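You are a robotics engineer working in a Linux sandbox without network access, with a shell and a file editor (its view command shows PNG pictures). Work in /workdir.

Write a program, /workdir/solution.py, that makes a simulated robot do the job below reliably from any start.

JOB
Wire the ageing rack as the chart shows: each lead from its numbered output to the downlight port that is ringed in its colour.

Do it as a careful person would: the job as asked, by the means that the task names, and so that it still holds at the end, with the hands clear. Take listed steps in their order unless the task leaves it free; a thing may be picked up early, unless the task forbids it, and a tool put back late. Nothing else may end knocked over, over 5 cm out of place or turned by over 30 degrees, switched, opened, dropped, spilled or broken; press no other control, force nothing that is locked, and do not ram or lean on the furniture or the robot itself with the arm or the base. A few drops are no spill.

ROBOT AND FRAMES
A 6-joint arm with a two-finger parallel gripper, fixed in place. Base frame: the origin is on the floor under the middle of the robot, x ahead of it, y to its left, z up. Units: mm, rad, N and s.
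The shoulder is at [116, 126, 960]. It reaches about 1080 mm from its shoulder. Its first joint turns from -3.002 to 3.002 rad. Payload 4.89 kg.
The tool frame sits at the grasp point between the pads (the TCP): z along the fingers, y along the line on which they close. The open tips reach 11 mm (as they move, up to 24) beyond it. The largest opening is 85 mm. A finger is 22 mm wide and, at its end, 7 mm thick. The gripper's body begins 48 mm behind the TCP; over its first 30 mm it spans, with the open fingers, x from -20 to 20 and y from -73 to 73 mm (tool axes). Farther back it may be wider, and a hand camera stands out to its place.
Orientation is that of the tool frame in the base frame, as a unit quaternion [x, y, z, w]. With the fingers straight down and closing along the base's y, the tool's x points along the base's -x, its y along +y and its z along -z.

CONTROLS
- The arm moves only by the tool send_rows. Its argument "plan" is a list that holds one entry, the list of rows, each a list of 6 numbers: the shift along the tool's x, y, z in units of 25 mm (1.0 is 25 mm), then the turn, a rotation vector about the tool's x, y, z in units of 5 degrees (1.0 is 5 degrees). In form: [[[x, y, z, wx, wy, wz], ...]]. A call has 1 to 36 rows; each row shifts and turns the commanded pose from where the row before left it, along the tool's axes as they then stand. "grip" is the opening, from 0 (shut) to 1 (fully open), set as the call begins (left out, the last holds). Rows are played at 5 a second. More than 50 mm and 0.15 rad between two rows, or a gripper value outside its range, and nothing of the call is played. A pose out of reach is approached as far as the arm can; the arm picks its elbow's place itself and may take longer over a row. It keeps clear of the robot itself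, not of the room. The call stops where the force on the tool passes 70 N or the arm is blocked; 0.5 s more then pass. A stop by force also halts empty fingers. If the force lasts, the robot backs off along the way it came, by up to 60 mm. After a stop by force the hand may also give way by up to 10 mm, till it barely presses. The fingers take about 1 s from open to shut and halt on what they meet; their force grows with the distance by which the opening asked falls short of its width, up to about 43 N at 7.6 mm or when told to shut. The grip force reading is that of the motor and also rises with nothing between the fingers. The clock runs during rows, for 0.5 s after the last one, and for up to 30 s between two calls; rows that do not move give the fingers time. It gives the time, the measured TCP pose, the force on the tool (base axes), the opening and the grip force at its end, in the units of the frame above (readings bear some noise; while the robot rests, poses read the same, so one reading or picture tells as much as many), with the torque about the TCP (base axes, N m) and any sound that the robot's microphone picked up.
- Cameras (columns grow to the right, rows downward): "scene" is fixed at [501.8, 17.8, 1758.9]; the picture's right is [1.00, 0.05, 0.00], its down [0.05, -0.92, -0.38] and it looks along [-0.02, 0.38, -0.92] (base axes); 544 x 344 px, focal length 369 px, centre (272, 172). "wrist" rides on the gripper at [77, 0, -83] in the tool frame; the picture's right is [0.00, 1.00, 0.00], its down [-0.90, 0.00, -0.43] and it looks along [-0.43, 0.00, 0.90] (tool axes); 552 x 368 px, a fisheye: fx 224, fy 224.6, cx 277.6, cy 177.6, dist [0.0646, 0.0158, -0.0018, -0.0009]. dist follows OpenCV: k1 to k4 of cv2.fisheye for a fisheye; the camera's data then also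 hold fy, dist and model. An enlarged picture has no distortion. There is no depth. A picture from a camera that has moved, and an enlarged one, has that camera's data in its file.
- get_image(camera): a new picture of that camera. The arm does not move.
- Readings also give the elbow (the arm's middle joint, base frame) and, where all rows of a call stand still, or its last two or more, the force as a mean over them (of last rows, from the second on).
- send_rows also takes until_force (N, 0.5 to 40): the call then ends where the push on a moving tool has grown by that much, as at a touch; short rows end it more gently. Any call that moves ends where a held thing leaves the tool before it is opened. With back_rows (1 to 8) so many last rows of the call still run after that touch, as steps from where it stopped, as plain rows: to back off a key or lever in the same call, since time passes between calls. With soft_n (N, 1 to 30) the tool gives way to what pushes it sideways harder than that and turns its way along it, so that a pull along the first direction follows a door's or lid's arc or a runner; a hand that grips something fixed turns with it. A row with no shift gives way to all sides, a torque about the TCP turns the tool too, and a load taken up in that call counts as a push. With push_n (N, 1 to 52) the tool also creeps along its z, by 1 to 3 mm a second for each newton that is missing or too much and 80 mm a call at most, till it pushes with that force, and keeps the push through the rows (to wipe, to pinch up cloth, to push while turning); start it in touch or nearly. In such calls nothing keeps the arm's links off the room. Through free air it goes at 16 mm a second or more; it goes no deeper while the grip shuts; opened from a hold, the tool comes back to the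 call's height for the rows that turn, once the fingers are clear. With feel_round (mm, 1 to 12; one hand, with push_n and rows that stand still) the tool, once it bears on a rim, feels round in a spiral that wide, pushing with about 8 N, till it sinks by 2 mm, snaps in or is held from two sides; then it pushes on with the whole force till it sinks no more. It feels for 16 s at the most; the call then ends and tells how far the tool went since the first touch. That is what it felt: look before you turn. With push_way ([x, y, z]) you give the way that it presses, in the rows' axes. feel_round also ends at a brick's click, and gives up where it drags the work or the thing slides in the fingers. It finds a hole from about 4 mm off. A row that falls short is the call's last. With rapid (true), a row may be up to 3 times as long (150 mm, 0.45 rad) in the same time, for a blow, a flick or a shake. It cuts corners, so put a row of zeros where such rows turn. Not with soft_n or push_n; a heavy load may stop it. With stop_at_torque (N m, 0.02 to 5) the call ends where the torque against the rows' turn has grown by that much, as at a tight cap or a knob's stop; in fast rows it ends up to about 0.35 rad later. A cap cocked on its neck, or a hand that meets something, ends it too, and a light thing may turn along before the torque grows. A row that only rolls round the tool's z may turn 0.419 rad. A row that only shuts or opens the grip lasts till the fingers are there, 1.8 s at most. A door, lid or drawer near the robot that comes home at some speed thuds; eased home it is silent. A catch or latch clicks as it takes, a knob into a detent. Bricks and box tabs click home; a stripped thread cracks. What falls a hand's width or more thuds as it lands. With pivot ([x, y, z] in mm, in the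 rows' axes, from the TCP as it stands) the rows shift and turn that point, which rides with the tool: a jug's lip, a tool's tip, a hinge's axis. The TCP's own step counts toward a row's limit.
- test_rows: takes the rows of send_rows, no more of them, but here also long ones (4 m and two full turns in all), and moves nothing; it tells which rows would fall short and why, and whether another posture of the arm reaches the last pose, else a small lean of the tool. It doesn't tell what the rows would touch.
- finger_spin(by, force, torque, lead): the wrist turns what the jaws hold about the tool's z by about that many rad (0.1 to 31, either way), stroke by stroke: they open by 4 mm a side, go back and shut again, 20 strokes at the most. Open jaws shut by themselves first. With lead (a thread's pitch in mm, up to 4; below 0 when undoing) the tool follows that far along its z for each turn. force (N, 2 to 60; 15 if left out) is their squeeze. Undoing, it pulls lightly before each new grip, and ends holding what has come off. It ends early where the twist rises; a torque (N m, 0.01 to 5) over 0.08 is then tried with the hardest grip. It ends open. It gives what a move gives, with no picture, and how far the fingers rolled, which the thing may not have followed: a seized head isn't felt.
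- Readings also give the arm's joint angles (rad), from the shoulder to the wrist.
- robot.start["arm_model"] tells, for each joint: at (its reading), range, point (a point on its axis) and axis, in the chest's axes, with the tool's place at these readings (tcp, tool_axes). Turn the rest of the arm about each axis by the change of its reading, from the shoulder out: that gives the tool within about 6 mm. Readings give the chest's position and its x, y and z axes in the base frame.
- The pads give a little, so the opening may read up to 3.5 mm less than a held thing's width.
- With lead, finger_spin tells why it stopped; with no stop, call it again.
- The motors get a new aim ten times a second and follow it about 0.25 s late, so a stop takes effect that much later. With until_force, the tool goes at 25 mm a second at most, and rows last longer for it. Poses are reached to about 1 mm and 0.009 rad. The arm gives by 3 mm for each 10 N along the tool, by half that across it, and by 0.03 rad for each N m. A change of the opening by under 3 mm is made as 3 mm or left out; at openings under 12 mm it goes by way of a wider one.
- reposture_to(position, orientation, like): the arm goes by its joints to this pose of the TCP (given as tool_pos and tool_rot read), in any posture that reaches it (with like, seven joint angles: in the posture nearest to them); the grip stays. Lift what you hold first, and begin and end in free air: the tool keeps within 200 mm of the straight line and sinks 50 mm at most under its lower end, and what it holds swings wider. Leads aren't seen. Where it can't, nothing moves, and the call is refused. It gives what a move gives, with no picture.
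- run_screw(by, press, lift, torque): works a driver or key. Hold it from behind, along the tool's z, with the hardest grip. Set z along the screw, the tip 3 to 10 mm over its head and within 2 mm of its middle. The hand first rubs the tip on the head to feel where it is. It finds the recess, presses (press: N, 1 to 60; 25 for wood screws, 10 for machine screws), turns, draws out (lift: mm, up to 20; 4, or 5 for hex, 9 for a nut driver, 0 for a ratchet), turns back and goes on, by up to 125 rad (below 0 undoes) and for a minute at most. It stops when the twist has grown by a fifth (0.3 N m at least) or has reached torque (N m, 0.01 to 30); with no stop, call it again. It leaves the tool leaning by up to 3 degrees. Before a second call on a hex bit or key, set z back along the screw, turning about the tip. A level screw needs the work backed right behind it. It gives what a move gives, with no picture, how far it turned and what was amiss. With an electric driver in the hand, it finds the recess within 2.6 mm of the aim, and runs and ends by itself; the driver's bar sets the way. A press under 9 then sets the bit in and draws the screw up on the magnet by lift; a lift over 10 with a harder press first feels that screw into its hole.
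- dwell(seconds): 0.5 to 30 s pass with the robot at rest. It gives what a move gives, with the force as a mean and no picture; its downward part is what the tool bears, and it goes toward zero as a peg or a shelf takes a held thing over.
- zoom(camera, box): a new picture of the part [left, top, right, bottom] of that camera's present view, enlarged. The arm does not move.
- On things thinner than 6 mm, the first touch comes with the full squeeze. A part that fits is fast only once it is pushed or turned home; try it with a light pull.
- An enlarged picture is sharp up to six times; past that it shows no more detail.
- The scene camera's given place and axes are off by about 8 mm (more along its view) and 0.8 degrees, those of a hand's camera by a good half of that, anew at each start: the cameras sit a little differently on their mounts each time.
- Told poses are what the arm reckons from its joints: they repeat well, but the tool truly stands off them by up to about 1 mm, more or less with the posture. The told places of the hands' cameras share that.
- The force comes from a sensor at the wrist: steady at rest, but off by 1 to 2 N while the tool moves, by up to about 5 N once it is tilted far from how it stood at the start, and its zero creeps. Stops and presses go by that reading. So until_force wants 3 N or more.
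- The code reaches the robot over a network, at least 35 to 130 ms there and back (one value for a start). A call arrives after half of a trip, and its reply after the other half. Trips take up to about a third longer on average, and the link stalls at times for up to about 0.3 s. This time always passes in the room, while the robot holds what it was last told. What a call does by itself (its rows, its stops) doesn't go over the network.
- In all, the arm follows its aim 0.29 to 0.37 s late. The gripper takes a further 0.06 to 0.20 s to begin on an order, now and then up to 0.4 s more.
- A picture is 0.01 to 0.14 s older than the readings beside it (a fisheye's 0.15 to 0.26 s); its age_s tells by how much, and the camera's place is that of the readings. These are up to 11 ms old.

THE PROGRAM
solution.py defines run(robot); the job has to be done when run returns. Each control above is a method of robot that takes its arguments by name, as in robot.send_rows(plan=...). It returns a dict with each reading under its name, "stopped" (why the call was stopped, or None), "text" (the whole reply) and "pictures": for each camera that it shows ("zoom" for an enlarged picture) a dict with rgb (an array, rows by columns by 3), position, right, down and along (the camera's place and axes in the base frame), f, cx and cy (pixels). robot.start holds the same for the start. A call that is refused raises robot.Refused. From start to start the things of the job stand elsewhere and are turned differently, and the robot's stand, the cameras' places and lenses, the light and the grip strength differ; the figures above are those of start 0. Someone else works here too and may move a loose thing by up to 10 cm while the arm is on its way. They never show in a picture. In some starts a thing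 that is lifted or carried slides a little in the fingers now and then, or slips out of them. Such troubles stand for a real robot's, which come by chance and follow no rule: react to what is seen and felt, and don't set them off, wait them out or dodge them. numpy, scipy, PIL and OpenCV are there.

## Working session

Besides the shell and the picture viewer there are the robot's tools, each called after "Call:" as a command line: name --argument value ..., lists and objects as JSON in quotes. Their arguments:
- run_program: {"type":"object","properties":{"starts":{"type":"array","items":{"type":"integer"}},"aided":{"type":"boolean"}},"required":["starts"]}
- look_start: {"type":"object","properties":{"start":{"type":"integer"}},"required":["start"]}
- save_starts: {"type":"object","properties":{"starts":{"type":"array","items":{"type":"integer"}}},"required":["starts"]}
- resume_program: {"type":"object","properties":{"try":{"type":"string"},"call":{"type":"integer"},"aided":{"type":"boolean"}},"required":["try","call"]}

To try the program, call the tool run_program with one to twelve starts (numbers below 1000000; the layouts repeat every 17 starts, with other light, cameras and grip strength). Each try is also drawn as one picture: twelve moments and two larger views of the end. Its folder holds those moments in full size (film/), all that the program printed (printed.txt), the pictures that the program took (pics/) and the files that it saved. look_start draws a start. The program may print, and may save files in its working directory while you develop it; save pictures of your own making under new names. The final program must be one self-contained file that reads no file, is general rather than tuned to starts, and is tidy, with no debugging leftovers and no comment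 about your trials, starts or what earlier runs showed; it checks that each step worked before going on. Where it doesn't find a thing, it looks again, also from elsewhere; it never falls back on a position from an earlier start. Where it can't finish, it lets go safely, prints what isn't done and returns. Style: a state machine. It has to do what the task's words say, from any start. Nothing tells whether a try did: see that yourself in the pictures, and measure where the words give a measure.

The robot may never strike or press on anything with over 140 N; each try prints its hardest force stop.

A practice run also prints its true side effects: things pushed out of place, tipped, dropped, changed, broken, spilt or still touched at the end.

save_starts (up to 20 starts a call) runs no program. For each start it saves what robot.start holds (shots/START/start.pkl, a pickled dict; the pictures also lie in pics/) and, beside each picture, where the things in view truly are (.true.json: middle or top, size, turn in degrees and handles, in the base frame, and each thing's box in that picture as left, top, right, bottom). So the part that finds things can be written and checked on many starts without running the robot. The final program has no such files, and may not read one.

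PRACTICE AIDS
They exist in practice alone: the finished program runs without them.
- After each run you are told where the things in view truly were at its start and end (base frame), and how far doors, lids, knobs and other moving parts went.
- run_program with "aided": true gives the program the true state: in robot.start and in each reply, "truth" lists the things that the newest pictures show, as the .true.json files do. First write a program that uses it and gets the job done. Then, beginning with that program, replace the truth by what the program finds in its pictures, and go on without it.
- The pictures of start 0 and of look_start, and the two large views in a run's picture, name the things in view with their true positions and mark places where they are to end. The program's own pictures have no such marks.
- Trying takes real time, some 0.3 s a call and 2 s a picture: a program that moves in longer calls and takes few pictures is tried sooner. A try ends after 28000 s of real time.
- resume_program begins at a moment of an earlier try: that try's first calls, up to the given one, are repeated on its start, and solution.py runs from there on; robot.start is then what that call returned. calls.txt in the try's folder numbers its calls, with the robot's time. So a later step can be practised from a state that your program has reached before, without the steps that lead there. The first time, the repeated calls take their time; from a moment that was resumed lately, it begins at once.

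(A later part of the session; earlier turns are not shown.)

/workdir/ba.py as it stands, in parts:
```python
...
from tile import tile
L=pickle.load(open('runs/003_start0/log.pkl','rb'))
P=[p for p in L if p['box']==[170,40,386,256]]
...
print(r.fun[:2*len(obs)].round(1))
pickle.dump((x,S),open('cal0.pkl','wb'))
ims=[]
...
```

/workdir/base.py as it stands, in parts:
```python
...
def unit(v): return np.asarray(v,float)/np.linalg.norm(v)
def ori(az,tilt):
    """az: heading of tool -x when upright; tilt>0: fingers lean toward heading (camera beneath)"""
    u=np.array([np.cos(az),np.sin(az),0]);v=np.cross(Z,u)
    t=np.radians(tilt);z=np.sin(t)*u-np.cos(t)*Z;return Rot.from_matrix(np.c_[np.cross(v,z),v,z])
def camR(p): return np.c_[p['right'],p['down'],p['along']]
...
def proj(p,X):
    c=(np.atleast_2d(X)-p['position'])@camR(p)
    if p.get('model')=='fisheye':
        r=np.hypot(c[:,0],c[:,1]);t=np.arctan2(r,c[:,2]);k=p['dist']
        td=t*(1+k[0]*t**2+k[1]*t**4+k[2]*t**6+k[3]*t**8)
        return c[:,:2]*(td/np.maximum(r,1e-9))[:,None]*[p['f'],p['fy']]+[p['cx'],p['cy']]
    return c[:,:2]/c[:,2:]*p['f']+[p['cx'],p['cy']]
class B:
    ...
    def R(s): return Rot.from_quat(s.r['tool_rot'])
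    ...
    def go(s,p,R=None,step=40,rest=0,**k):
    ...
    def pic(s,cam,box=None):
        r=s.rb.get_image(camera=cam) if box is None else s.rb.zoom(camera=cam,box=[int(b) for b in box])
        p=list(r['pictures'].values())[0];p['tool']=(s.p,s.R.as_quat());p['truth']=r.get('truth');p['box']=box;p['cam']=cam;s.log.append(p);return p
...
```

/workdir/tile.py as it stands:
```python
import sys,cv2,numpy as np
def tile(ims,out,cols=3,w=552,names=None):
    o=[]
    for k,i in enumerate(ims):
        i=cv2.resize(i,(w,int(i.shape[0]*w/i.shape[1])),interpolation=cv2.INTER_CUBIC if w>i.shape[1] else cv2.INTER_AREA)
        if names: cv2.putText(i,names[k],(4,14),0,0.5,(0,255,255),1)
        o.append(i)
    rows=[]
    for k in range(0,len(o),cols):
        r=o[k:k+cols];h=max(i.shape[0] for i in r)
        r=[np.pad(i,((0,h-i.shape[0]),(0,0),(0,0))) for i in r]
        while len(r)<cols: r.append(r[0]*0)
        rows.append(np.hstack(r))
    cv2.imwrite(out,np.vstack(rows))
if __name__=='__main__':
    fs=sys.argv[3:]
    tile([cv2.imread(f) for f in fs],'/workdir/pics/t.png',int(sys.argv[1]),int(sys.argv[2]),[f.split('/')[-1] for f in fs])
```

View /workdir/pics/a.png

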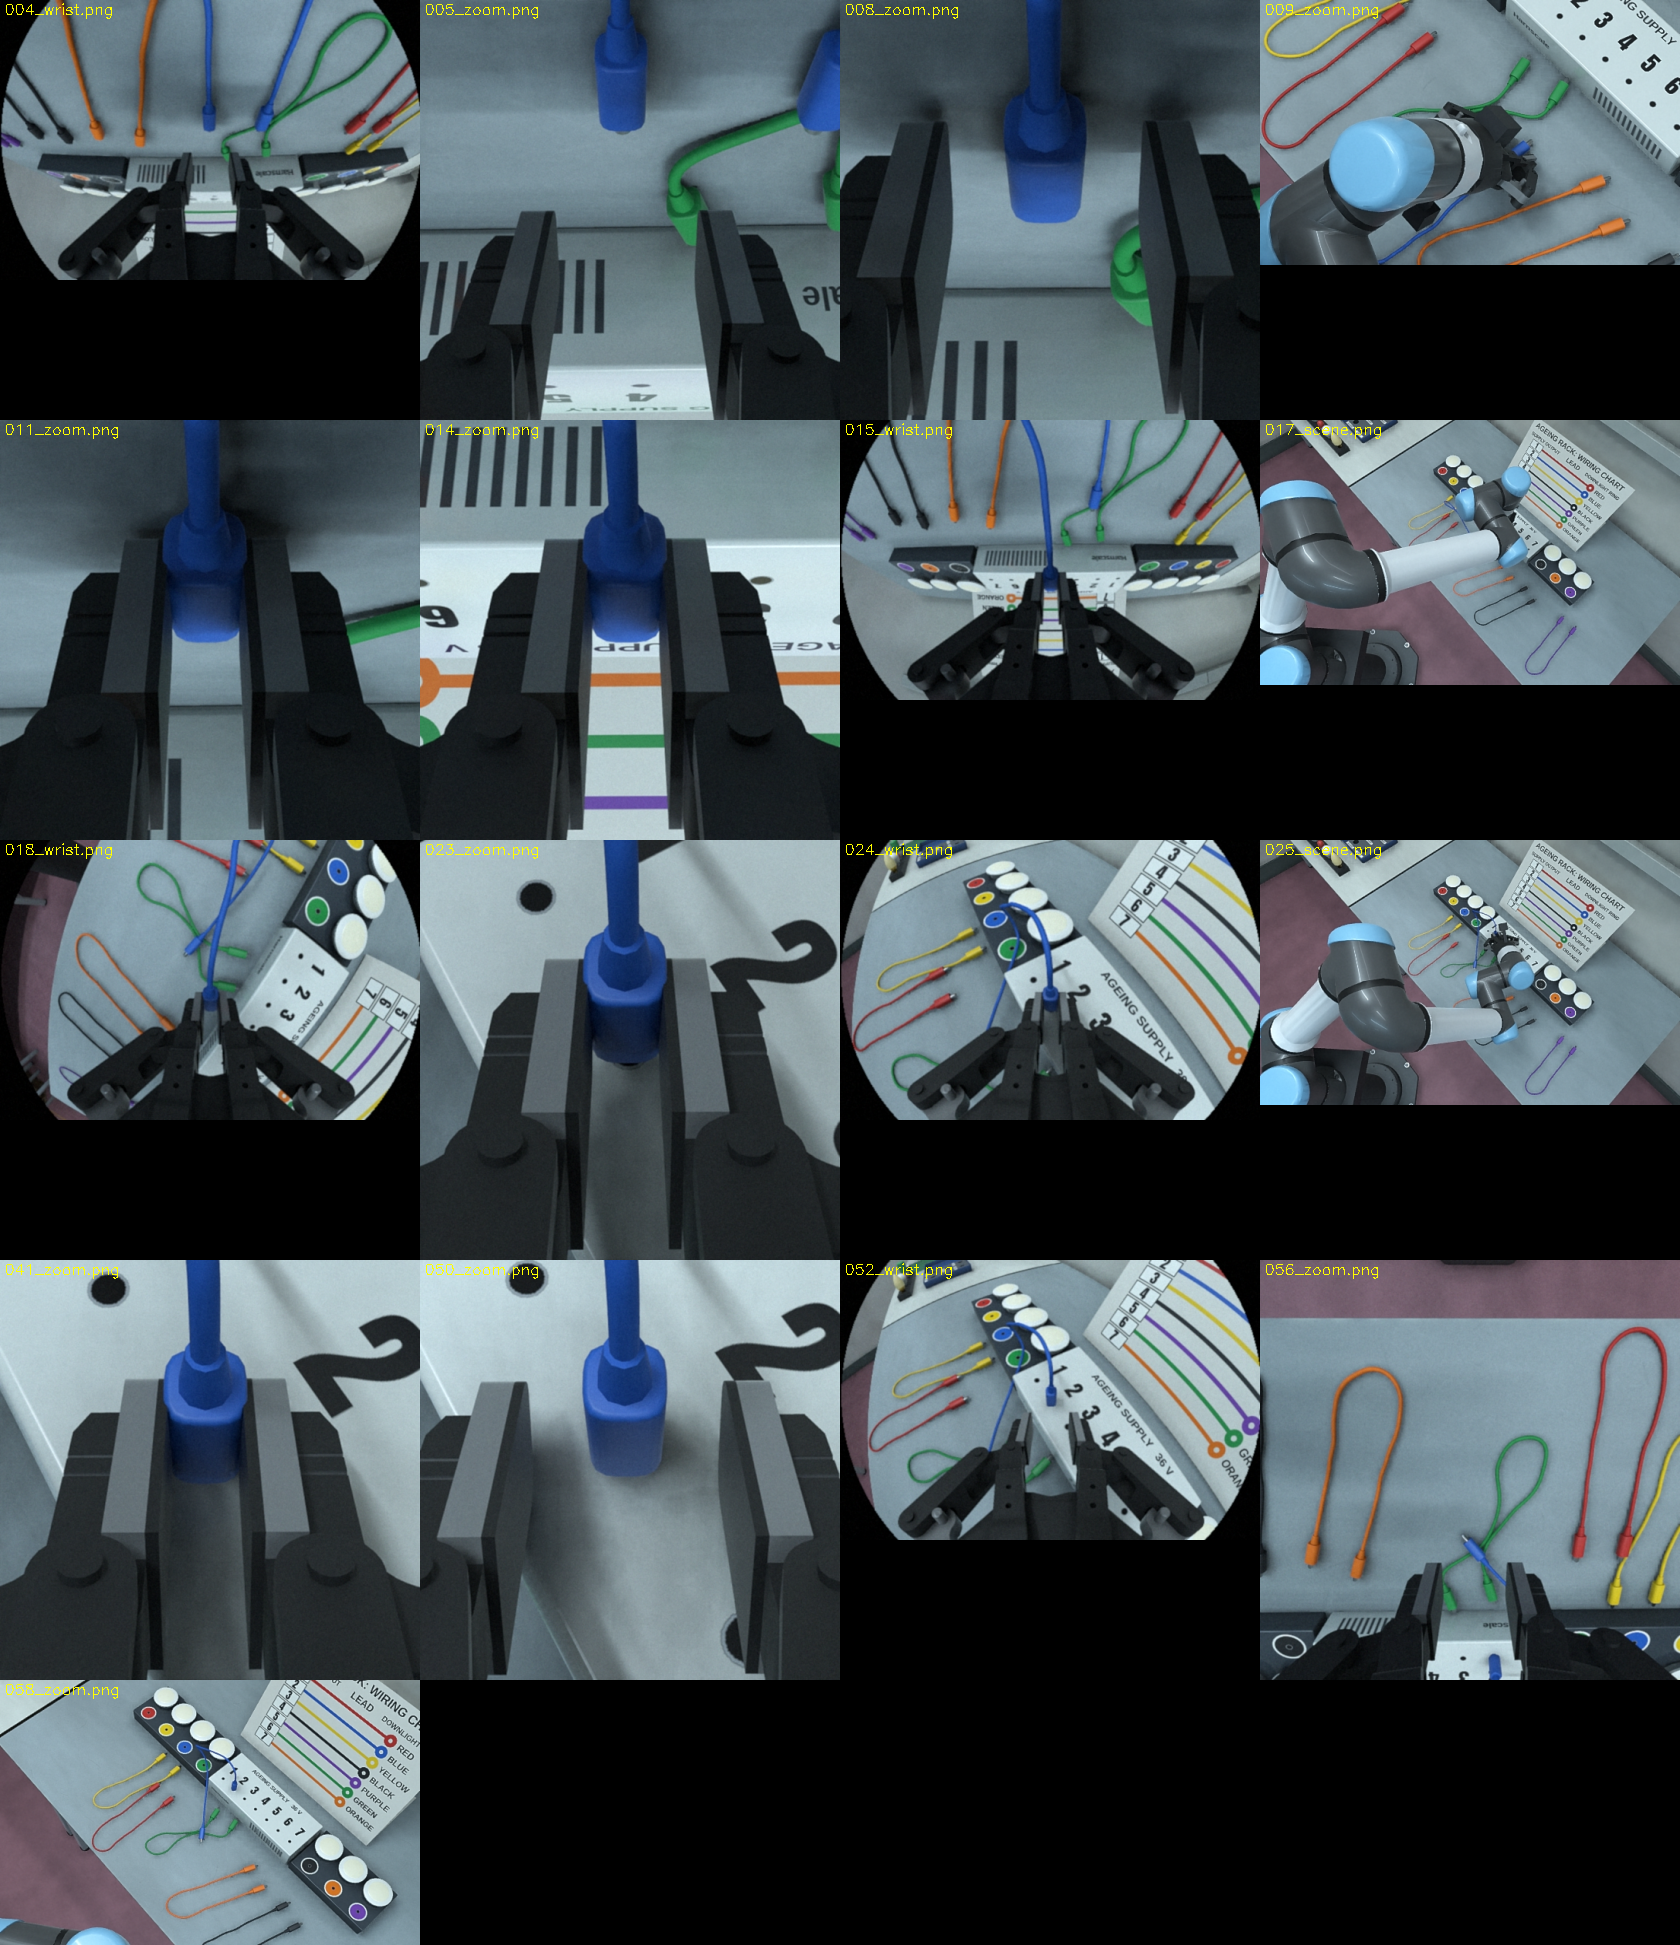

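View /workdir/pics/t.png

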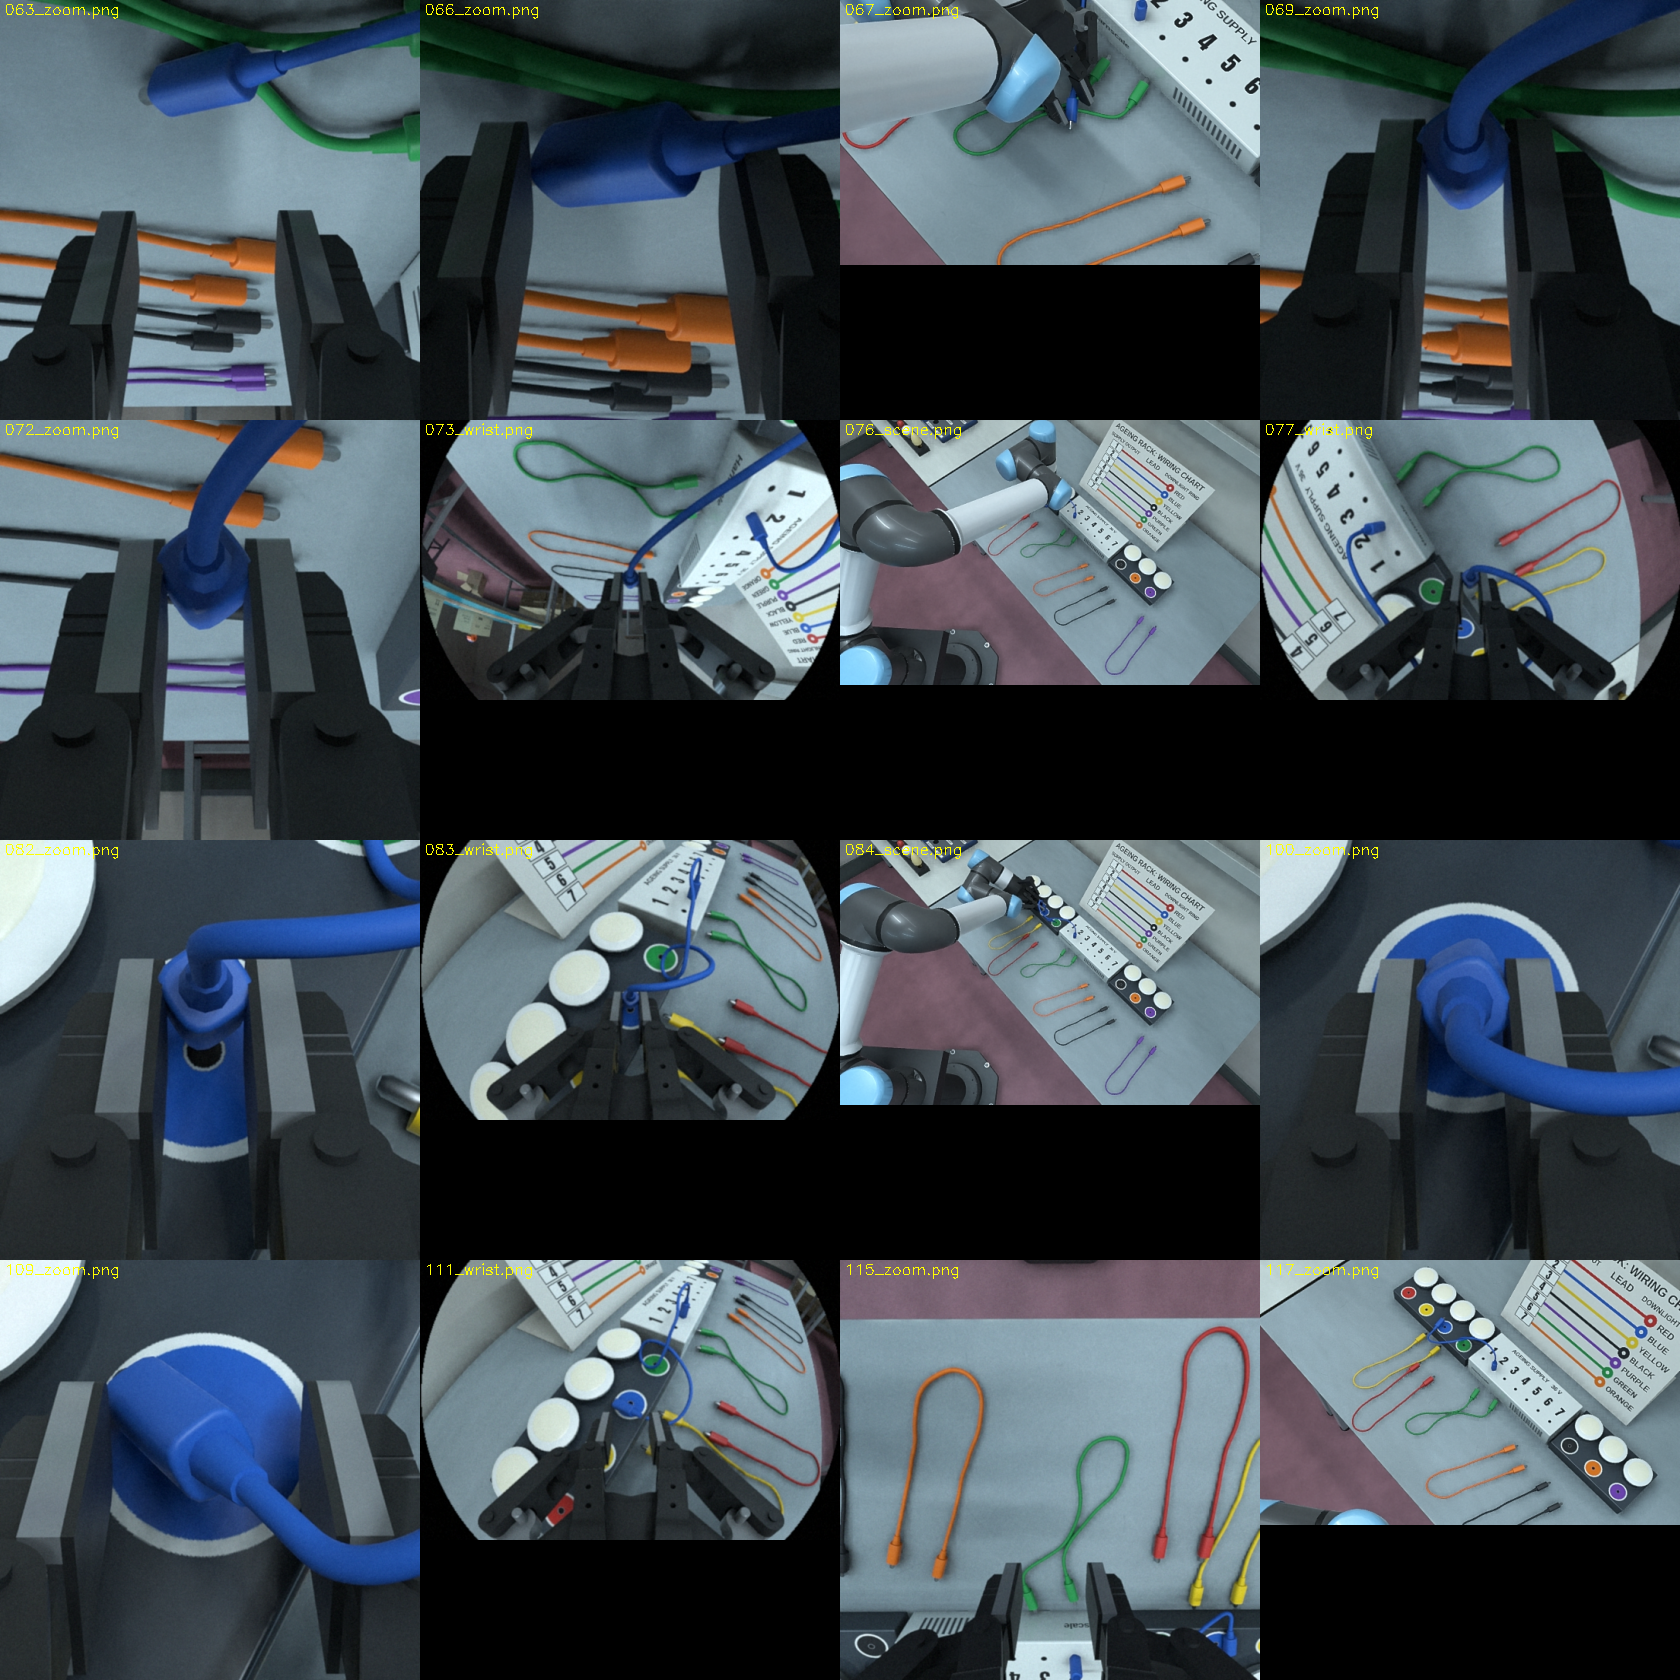

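```bash
cd /workdir; cat base.py > solution.py; cat >> solution.py <<'E'
def run(robot):
    b=B(robot);az=np.radians(45);t0=time.time()
    b.say=lambda *a:None
    def rep(tag):
        p=b.pic('scene',[100,0,450,344]);print(tag,b.p,b.r['joint angles'],b.r['wrist_force'],[(x['centre'],x.get('tilt'),x.get('top_z')) for x in p['truth'] if 'yellow' in x['name']])
    t=[x for x in robot.start['truth'] if x['name']=='yellow plug'];print(t)
    b.go([250,600,950.],ori(az,20),grip=24/85)
    c=np.array(t[1]['centre']);a=np.radians(t[1]['yaw']+90);u=np.array([np.cos(a),np.sin(a),0]);R=ori(a,35);v=np.cross(Z,u)
    g=c-11.5*u+20.8*Z
    b.go(g+40*Z,R,rest=2)
    b.go(g+8*Z,R);b.go(g-4*Z,R,step=1,until_force=4);print(b.r['text']);b.go(g,R);rep('at')
    b.go(g,R,grip=0,rest=5)
    b.go(g+100*Z,R,step=20);rep('lift')
    b.go(g+100*Z-60*u,ori(a,-55));rep('pitch')
    b.go(g+200*Z-60*u,ori(a,-55),rest=5);rep('200')
    b.go(g+280*Z-60*u,ori(a,-55),rest=5);rep('280')
    for y in (45,90,135,180):
        b.go(g+280*Z-60*u,ori(a-np.radians(y),-55),rest=5);rep('yaw%d'%y)
    for h in (200,150,110,80,60):
        b.go(g+h*Z,step=20,rest=3);rep('h%d'%h)
    b.go(g+280*Z,rest=5);rep('280')
    b.go(g+280*Z,ori(a-np.pi/2,-55))
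    b.go(g+280*Z,R,rest=5);rep('flat')
    b.go(g+430*Z,R,rest=5);rep('flat high')
    b.go(g+200*Z,R,rest=2);rep('flat')
    b.go(g+1*Z,R,rest=2);rep('down')
    b.go(g+1*Z,R,grip=.3,rest=4);b.go(g+200*Z,R,rest=2);rep('end')
E
```

```text
(no output)
```

Call:
run_program --starts '[14]' --aided true

```text
start 14: the program ran to its end; ended at 68 s after 47 calls; force stops 0; side effects: none; picture: runs/005_start14/film.png
truly, at the start (base frame, mm): red lead middle [282.0, 415.0, 743.0]; red plug middle [317.0, 531.0, 746.0], turned -29.0 degrees; red plug middle [363.0, 506.0, 746.0], turned -29.0 degrees; yellow lead middle [141.0, 601.0, 743.0]; yellow plug middle [212.0, 699.0, 746.0], turned -48.0 degrees; yellow plug middle [247.0, 661.0, 746.0], turned -48.0 degrees; blue lead middle [399.0, 353.0, 743.0]; blue plug middle [469.0, 452.0, 746.0], turned -47.0 degrees; blue plug middle [504.0, 414.0, 746.0], turned -47.0 degrees; green lead middle [350.0, 461.0, 747.0]; green plug middle [423.0, 553.0, 746.0], turned -48.0 degrees; green plug middle [458.0, 514.0, 746.0], turned -48.0 degrees; black lead middle [558.0, 270.0, 743.0]; black plug middle [638.0, 361.0, 746.0], turned -54.0 degrees; black plug middle [669.0, 319.0, 746.0], turned -54.0 degrees; orange lead middle [481.0, 348.0, 743.0]
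truly, at the end (base frame, mm): red lead middle [282.0, 415.0, 743.0]; red plug middle [317.0, 531.0, 746.0], turned -29.0 degrees; red plug middle [363.0, 506.0, 746.0], turned -29.0 degrees; yellow lead middle [127.0, 637.0, 744.0]; yellow plug middle [215.0, 645.0, 746.0], turned -118.0 degrees; yellow plug middle [243.0, 656.0, 749.0], turned -36.0 degrees; blue lead middle [399.0, 353.0, 743.0]; blue plug middle [469.0, 452.0, 746.0], turned -47.0 degrees; blue plug middle [504.0, 414.0, 746.0], turned -47.0 degrees; green lead middle [350.0, 461.0, 747.0]; green plug middle [423.0, 553.0, 746.0], turned -48.0 degrees; green plug middle [458.0, 514.0, 746.0], turned -48.0 degrees; black lead middle [558.0, 270.0, 743.0]; black plug middle [638.0, 361.0, 746.0], turned -54.0 degrees; black plug middle [669.0, 319.0, 746.0], turned -54.0 degrees; orange lead middle [481.0, 348.0, 743.0]
5.0], None, 1080.0), ([215.0, 704.0, 761.0], 21, None), ([195.0, 633.0, 1036.0], 1, None)]
yaw180 [ 195.2  612.5 1045.9] [1.1, 0.171, 0.0, 2.173, 3.293, 1.471, 3.061] [2.6, -4.1, -0.5] [([255.0, 690.0, 950.0], None, 1078.0), ([220.0, 699.0, 760.0], 31, None), ([203.0, 631.0, 1034.0], 1, None)]
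h200 [239.6 652.4 967.1] [1.052, 0.429, 0.0, 2.098, 3.473, 1.435, 3.033] [1.8, -3.4, -0.7] [([312.0, 717.0, 894.0], None, 1000.0), ([230.0, 704.0, 752.0], 63, None), ([247.0, 671.0, 956.0], 1, None)]
h150 [238.1 653.2 916.9] [1.058, 0.546, 0.0, 2.11, 3.602, 1.438, 3.035] [2.2, -3.5, -1.0] [([322.0, 712.0, 864.0], None, 951.0), ([232.0, 705.0, 750.0], 73, None), ([246.0, 672.0, 906.0], 1, None)]
h110 [238.4 653.9 876.7] [1.058, 0.648, 0.0, 2.107, 3.702, 1.438, 3.035] [2.4, -3.3, -0.6] [([328.0, 707.0, 834.0], None, 911.0), ([234.0, 703.0, 746.0], 90, None), ([246.0, 673.0, 865.0], 1, None)]
h80 [239.4 653.5 847.3] [1.054, 0.723, 0.0, 2.101, 3.77, 1.436, 3.035] [2.5, -3.1, -1.1] [([329.0, 706.0, 822.0], None, 882.0), ([233.0, 703.0, 747.0], 88, None), ([247.0, 672.0, 836.0], 1, None)]
h60 [238.  652.9 826.3] [1.056, 0.777, 0.0, 2.093, 3.817, 1.438, 3.035] [2.4, -2.2, -0.6] [([329.0, 707.0, 815.0], None, 862.0), ([232.0, 702.0, 747.0], 87, None), ([245.0, 672.0, 815.0], 1, None)]
280 [ 238.   652.8 1047. ] [1.056, 0.269, 0.0, 2.04, 3.255, 1.438, 3.035] [2.2, -3.4, -1.3] [([287.0, 709.0, 941.0], None, 1079.0), ([223.0, 701.0, 759.0], 37, None), ([245.0, 672.0, 1035.0], 1, None)]
flat [ 239.1  653.6 1046.6] [1.196, 0.274, 0.0, 1.763, 2.595, 1.827, 0.387] [1.9, -2.2, -0.8] [([172.0, 612.0, 890.0], None, 1025.0), ([204.0, 701.0, 751.0], 65, None), ([248.0, 661.0, 1025.0], 90, None)]
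flat high [ 238.3  652.6 1196.4] [1.197, 0.171, 0.0, 1.497, 2.236, 1.829, 0.387] [1.3, -2.5, -1.5] [([205.0, 624.0, 999.0], None, 1175.0), ([198.0, 621.0, 783.0], 4, None), ([247.0, 660.0, 1175.0], 90, None)]
flat [238.3 653.  967. ] [1.197, 0.377, 0.0, 1.861, 2.794, 1.827, 0.387] [1.3, -2.2, -1.1] [([132.0, 635.0, 843.0], None, 946.0), ([202.0, 644.0, 746.0], 90, None), ([247.0, 660.0, 946.0], 90, None)]
down [238.6 653.7 769.4] [1.199, 0.764, 0.0, 1.925, 3.25, 1.834, 0.398] [2.3, -2.3, 3.4] [([125.0, 639.0, 744.0], None, 755.0), ([215.0, 645.0, 746.0], 90, None), ([247.0, 661.0, 748.0], 85, None)]
end [238.3 653.2 966.7] [1.199, 0.379, 0.0, 1.861, 2.798, 1.833, 0.386] [1.6, -2.4, -1.6] [([127.0, 637.0, 744.0], None, 755.0), ([215.0, 645.0, 746.0], 90, None), ([243.0, 656.0, 749.0], 80, None)]
```

```bash
cd /workdir; cat runs/005_start14/printed.txt | cut -c1-300; python3 tile.py 4 480 runs/005_start14/pics/*zoom.png
```

```text
[{'name': 'yellow plug', 'centre': [212.0, 699.0, 746.0], 'size': [12.0, 12.0, 46.0], 'yaw': -48.0, 'tilt': 90, 'foot_top_z': [740.0, 752.0]}, {'name': 'yellow plug', 'centre': [247.0, 661.0, 746.0], 'size': [12.0, 12.0, 46.0], 'yaw': -48.0, 'tilt': 90, 'foot_top_z': [740.0, 752.0]}]
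time_s: 8.7
tool_pos: [238.5, 653.8, 766.3]
tool_rot: [-0.342, 0.891, 0.108, 0.28]
wrist_force: [2.4, -2.1, 0.1]
wrist_torque: [0.31, 0.2, 0.27]
width: 24.0
grip_force: 0.0
joint angles: [1.197, 0.77, 0.0, 1.925, 3.253, 1.829, 0.389]
elbow: [161.0, 278.0, 1265.1]
joints allow a turn about the tool's z of: [2.618, -3.316]
chest position: [0.1, -0.1, 960.1]
chest axes: [[1.0, 0.0, 0.0], [0.0, 1.0, 0.0], [0.0, 0.0, 1.0]]
stopped in row 13: the force on the tool changed by as much as was asked; the commanded pose now lies on the row's line, as far along as the tool got
at [239.2 653.2 766.1] [1.196, 0.771, 0.0, 1.929, 3.264, 1.829, 0.389] [2.4, -2.5, -0.1] [([141.0, 601.0, 743.0], None, 746.0), ([212.0, 699.0, 746.0], 90, None), ([247.0, 661.0, 746.0], 90, None)]
lift [238.5 653.1 866.8] [1.197, 0.553, 0.0, 1.927, 3.037, 1.829, 0.389] [2.2, -2.1, -1.6] [([155.0, 595.0, 775.0], None, 846.0), ([210.0, 702.0, 747.0], 90, None), ([247.0, 660.0, 846.0], 90, None)]
pitch [193.  612.7 867.2] [1.042, 0.967, 0.0, 0.901, 0.935, 1.318, 0.19] [-0.4, 3.2, -1.6] [([114.0, 607.0, 818.0], None, 906.0), ([206.0, 707.0, 747.0], 88, None), ([178.0, 599.0, 856.0], 1, None)]
200 [194.3 613.1 966. ] [1.04, 0.911, 0.0, 0.747, 0.724, 1.321, 0.178] [-0.4, 3.4, -1.8] [([127.0, 615.0, 881.0], None, 1000.0), ([208.0, 709.0, 751.0], 65, None), ([179.0, 599.0, 955.0], 0, None)]
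280 [ 194.2  612.7 1047. ] [1.04, 0.915, 0.0, 0.534, 0.513, 1.319, 0.178] [-0.4, 3.8, -1.5] [([142.0, 619.0, 934.0], None, 1079.0), ([200.0, 696.0, 758.0], 41, None), ([179.0, 599.0, 1036.0], 0, None)]
yaw45 [ 193.8  613.2 1046.9] [0.871, 0.532, 0.0, 1.232, 1.047, 0.857, 0.646] [-0.1, 1.3, -0.4] [([133.0, 651.0, 939.0], None, 1080.0), ([198.0, 699.0, 759.0], 37, None), ([173.0, 614.0, 1036.0], 0, None)]
yaw90 [ 193.9  613.8 1047.3] [0.799, 0.197, 0.0, 1.911, 2.206, 0.614, 1.686] [0.1, -0.9, -0.6] [([150.0, 691.0, 949.0], None, 1080.0), ([199.0, 704.0, 761.0], 23, None), ([180.0, 629.0, 1036.0], 0, None)]
yaw135 [ 193.7  612.7 1047.2] [0.967, 0.154, 0.0, 2.182, 3.215, 1.129, 2.806] [2.1, -3.1, -0.5] [([230.0, 708.0, 955.0], None, 1080.0), ([215.0, 704.0, 761.0], 21, None), ([195.0, 633.0, 1036.0], 1, None)]
yaw180 [ 195.2  612.5 1045.9] [1.1, 0.171, 0.0, 2.173, 3.293, 1.471, 3.061] [2.6, -4.1, -0.5] [([255.0, 690.0, 950.0], None, 1078.0), ([220.0, 699.0, 760.0], 31, None), ([203.0, 631.0, 1034.0], 1, None)]
h200 [239.6 652.4 967.1] [1.052, 0.429, 0.0, 2.098, 3.473, 1.435, 3.033] [1.8, -3.4, -0.7] [([312.0, 717.0, 894.0], None, 1000.0), ([230.0, 704.0, 752.0], 63, None), ([247.0, 671.0, 956.0], 1, None)]
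h150 [238.1 653.2 916.9] [1.058, 0.546, 0.0, 2.11, 3.602, 1.438, 3.035] [2.2, -3.5, -1.0] [([322.0, 712.0, 864.0], None, 951.0), ([232.0, 705.0, 750.0], 73, None), ([246.0, 672.0, 906.0], 1, None)]
h110 [238.4 653.9 876.7] [1.058, 0.648, 0.0, 2.107, 3.702, 1.438, 3.035] [2.4, -3.3, -0.6] [([328.0, 707.0, 834.0], None, 911.0), ([234.0, 703.0, 746.0], 90, None), ([246.0, 673.0, 865.0], 1, None)]
h80 [239.4 653.5 847.3] [1.054, 0.723, 0.0, 2.101, 3.77, 1.436, 3.035] [2.5, -3.1, -1.1] [([329.0, 706.0, 822.0], None, 882.0), ([233.0, 703.0, 747.0], 88, None), ([247.0, 672.0, 836.0], 1, None)]
h60 [238.  652.9 826.3] [1.056, 0.777, 0.0, 2.093, 3.817, 1.438, 3.035] [2.4, -2.2, -0.6] [([329.0, 707.0, 815.0], None, 862.0), ([232.0, 702.0, 747.0], 87, None), ([245.0, 672.0, 815.0], 1, None)]
280 [ 238.   652.8 1047. ] [1.056, 0.269, 0.0, 2.04, 3.255, 1.438, 3.035] [2.2, -3.4, -1.3] [([287.0, 709.0, 941.0], None, 1079.0), ([223.0, 701.0, 759.0], 37, None), ([245.0, 672.0, 1035.0], 1, None)]
flat [ 239.1  653.6 1046.6] [1.196, 0.274, 0.0, 1.763, 2.595, 1.827, 0.387] [1.9, -2.2, -0.8] [([172.0, 612.0, 890.0], None, 1025.0), ([204.0, 701.0, 751.0], 65, None), ([248.0, 661.0, 1025.0], 90, None)]
flat high [ 238.3  652.6 1196.4] [1.197, 0.171, 0.0, 1.497, 2.236, 1.829, 0.387] [1.3, -2.5, -1.5] [([205.0, 624.0, 999.0], None, 1175.0), ([198.0, 621.0, 783.0], 4, None), ([247.0, 660.0, 1175.0], 90, None)]
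flat [238.3 653.  967. ] [1.197, 0.377, 0.0, 1.861, 2.794, 1.827, 0.387] [1.3, -2.2, -1.1] [([132.0, 635.0, 843.0], None, 946.0), ([202.0, 644.0, 746.0], 90, None), ([247.0, 660.0, 946.0], 90, None)]
down [238.6 653.7 769.4] [1.199, 0.764, 0.0, 1.925, 3.25, 1.834, 0.398] [2.3, -2.3, 3.4] [([125.0, 639.0, 744.0], None, 755.0), ([215.0, 645.0, 746.0], 90, None), ([247.0, 661.0, 748.0], 85, None)]
end [238.3 653.2 966.7] [1.199, 0.379, 0.0, 1.861, 2.798, 1.833, 0.386] [1.6, -2.4, -1.6] [([127.0, 637.0, 744.0], None, 755.0), ([215.0, 645.0, 746.0], 90, None), ([243.0, 656.0, 749.0], 80, None)]
```

View /workdir/pics/t.png

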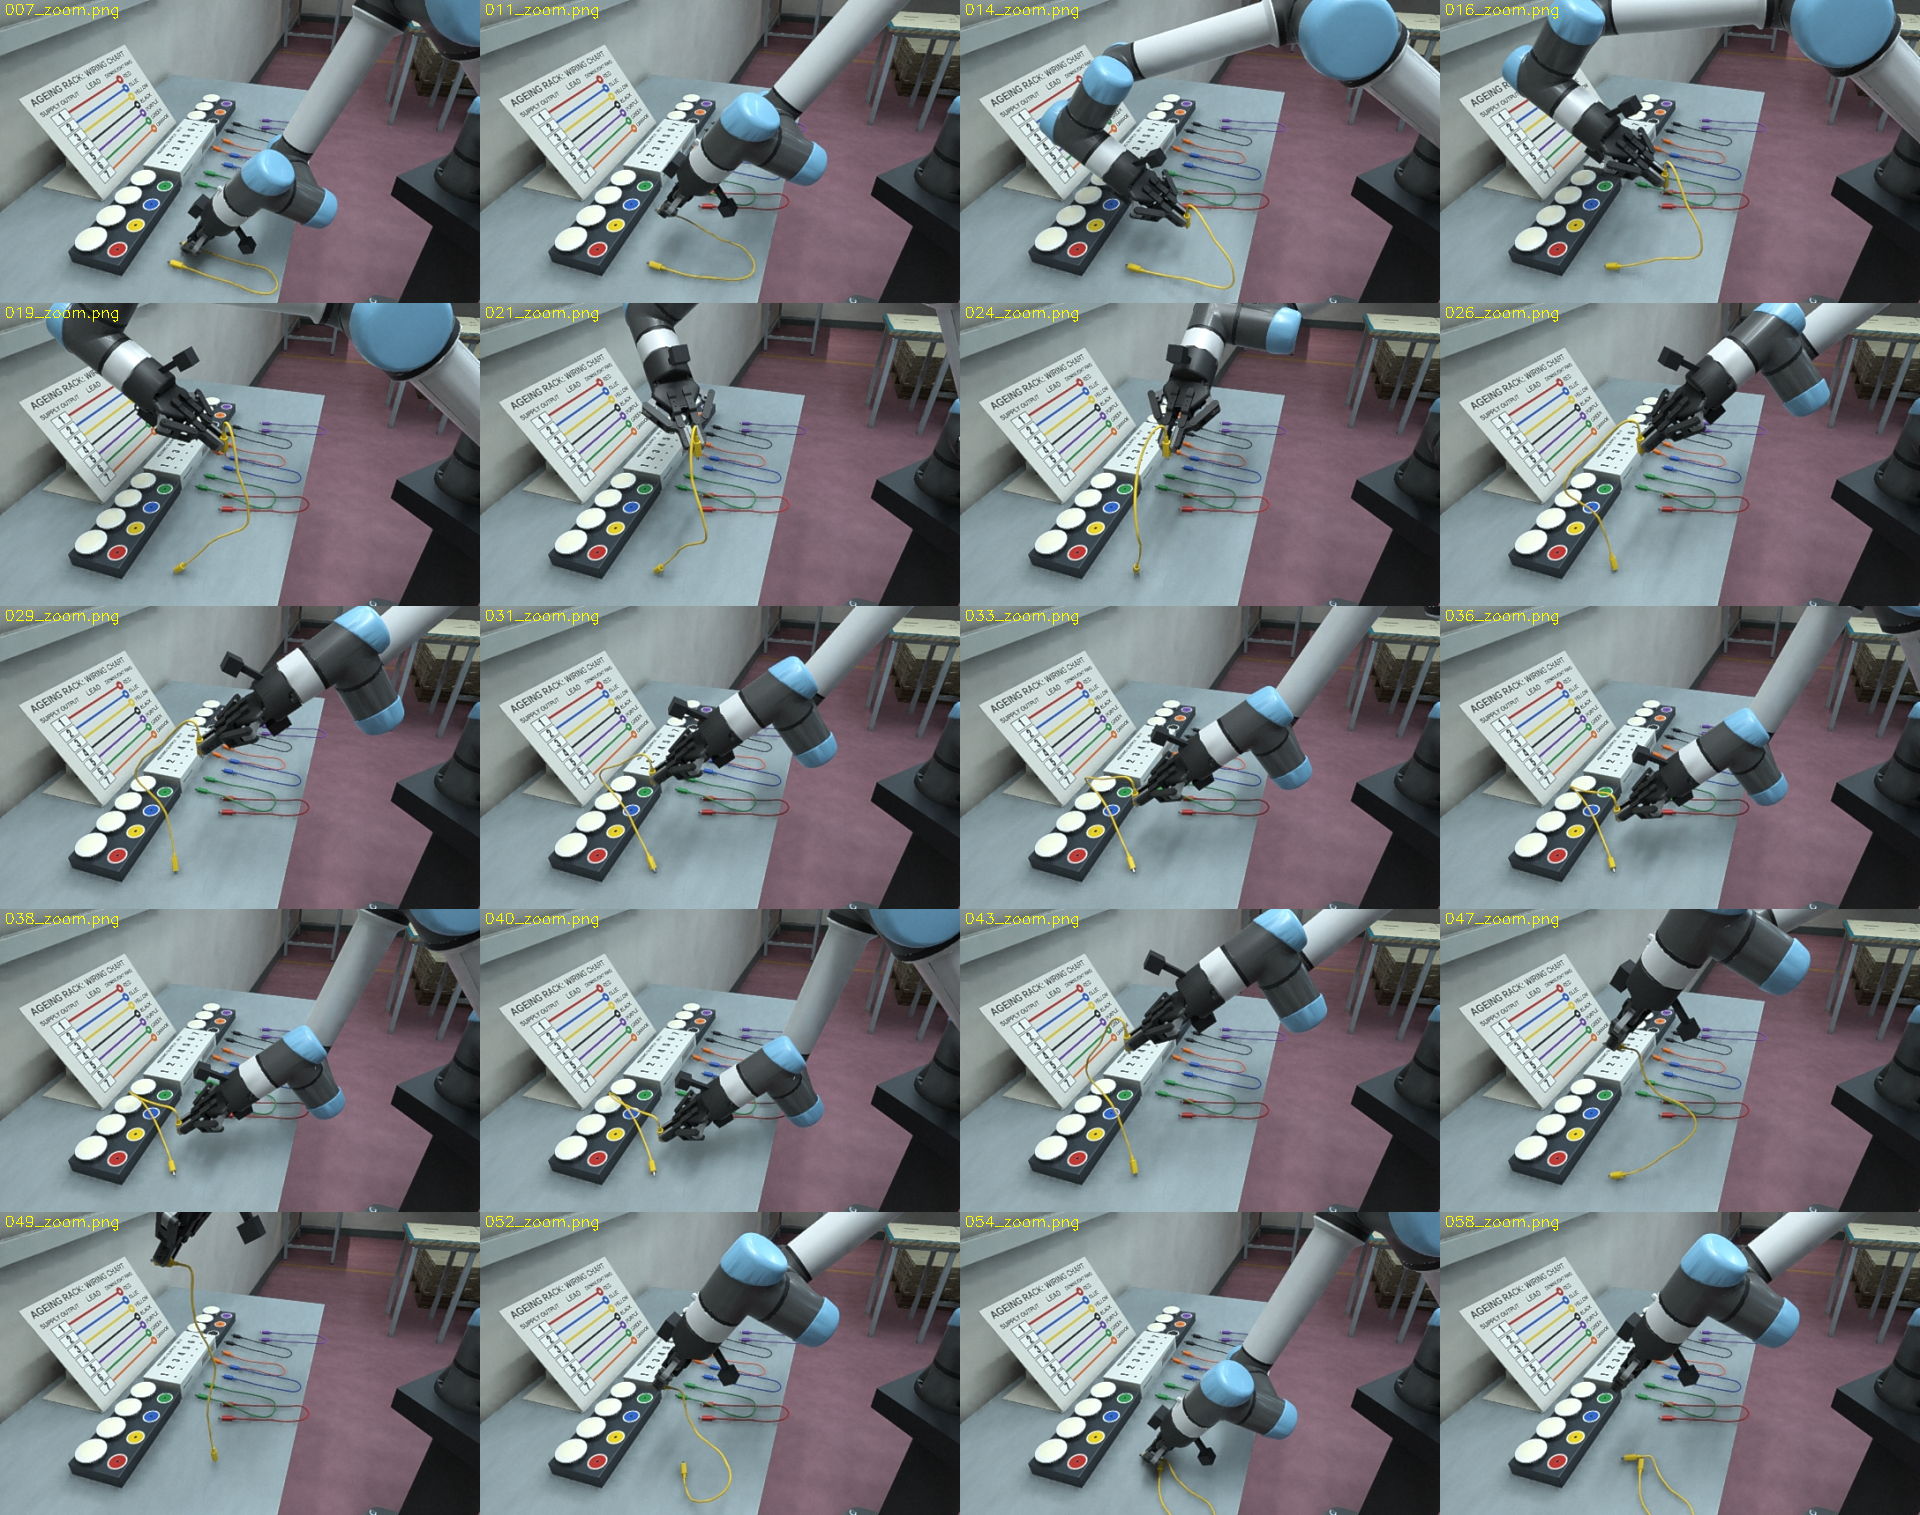

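```bash
cd /workdir; cat > m.py <<'E'
from base import *
from tile import tile
x,S=pickle.load(open('cal0.pkl','rb'))
L=pickle.load(open('runs/003_start0/log.pkl','rb'))
P=[p for p in L if p['box']==[170,40,386,256]]
def fix(p,x):
    q=dict(p);R=camR(p);q['position']=p['position']+R@x[:3];R=R@Rot.from_rotvec(x[3:6]).as_matrix();q['right'],q['down'],q['along']=R.T;return q
v=unit(S[0]-S[6]);u=np.cross(v,Z);c=S[3]*[1,1,0]
def ortho(p,z,v0,v1,u0,u1,res,step=20):
    V,U=np.meshgrid(np.arange(v0,v1,-res),np.arange(u0,u1,-res))
    uv=proj(p,c+V.reshape(-1,1)*v+U.reshape(-1,1)*u+z*Z).astype(np.float32).reshape(*V.shape,2)
    im=cv2.remap(p['rgb'],uv,None,cv2.INTER_LINEAR)[:,:,::-1].copy()
    for a in range(-1000,1000,step):
        for b in range(-1000,1000,step):
            cv2.circle(im,(int((v0-a)/res),int((u0-b)/res)),1,(0,0,255),-1)
        cv2.putText(im,str(a),(int((v0-a)/res),10),0,.35,(0,255,255));cv2.putText(im,str(a),(0,int((u0-a)/res)),0,.35,(0,255,255))
    return im
if __name__=='__main__':
    tile([ortho(fix(P[0],x),795.5,160,-160,140,-60,.4),ortho(fix(P[1],x),775.5,420,100,140,-60,.4),ortho(fix(P[7],x),775.5,-60,-380,140,-60,.4),ortho(fix(P[9],x),790,320,0,140,-60,.4),ortho(fix(P[1],x),790,320,0,140,-60,.4),ortho(fix(L[2],x),740,700,-700,300,-450,1.75,100)],'pics/t.png',2,800)
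E
python3 m.py; python3 -c "
import cv2
from tile import tile
a=[cv2.imread('runs/005_start14/pics/%03d_zoom.png'%i) for i in (7,14,21,24,26,47)]
tile([a[0][150:330,170:390],a[1][90:270,130:350],a[2][0:180,120:340],a[3][0:180,140:360],a[4][0:180,200:420],a[5][0:180,140:360]],'pics/a.png',3,560)"
```

```text
(no output)
```

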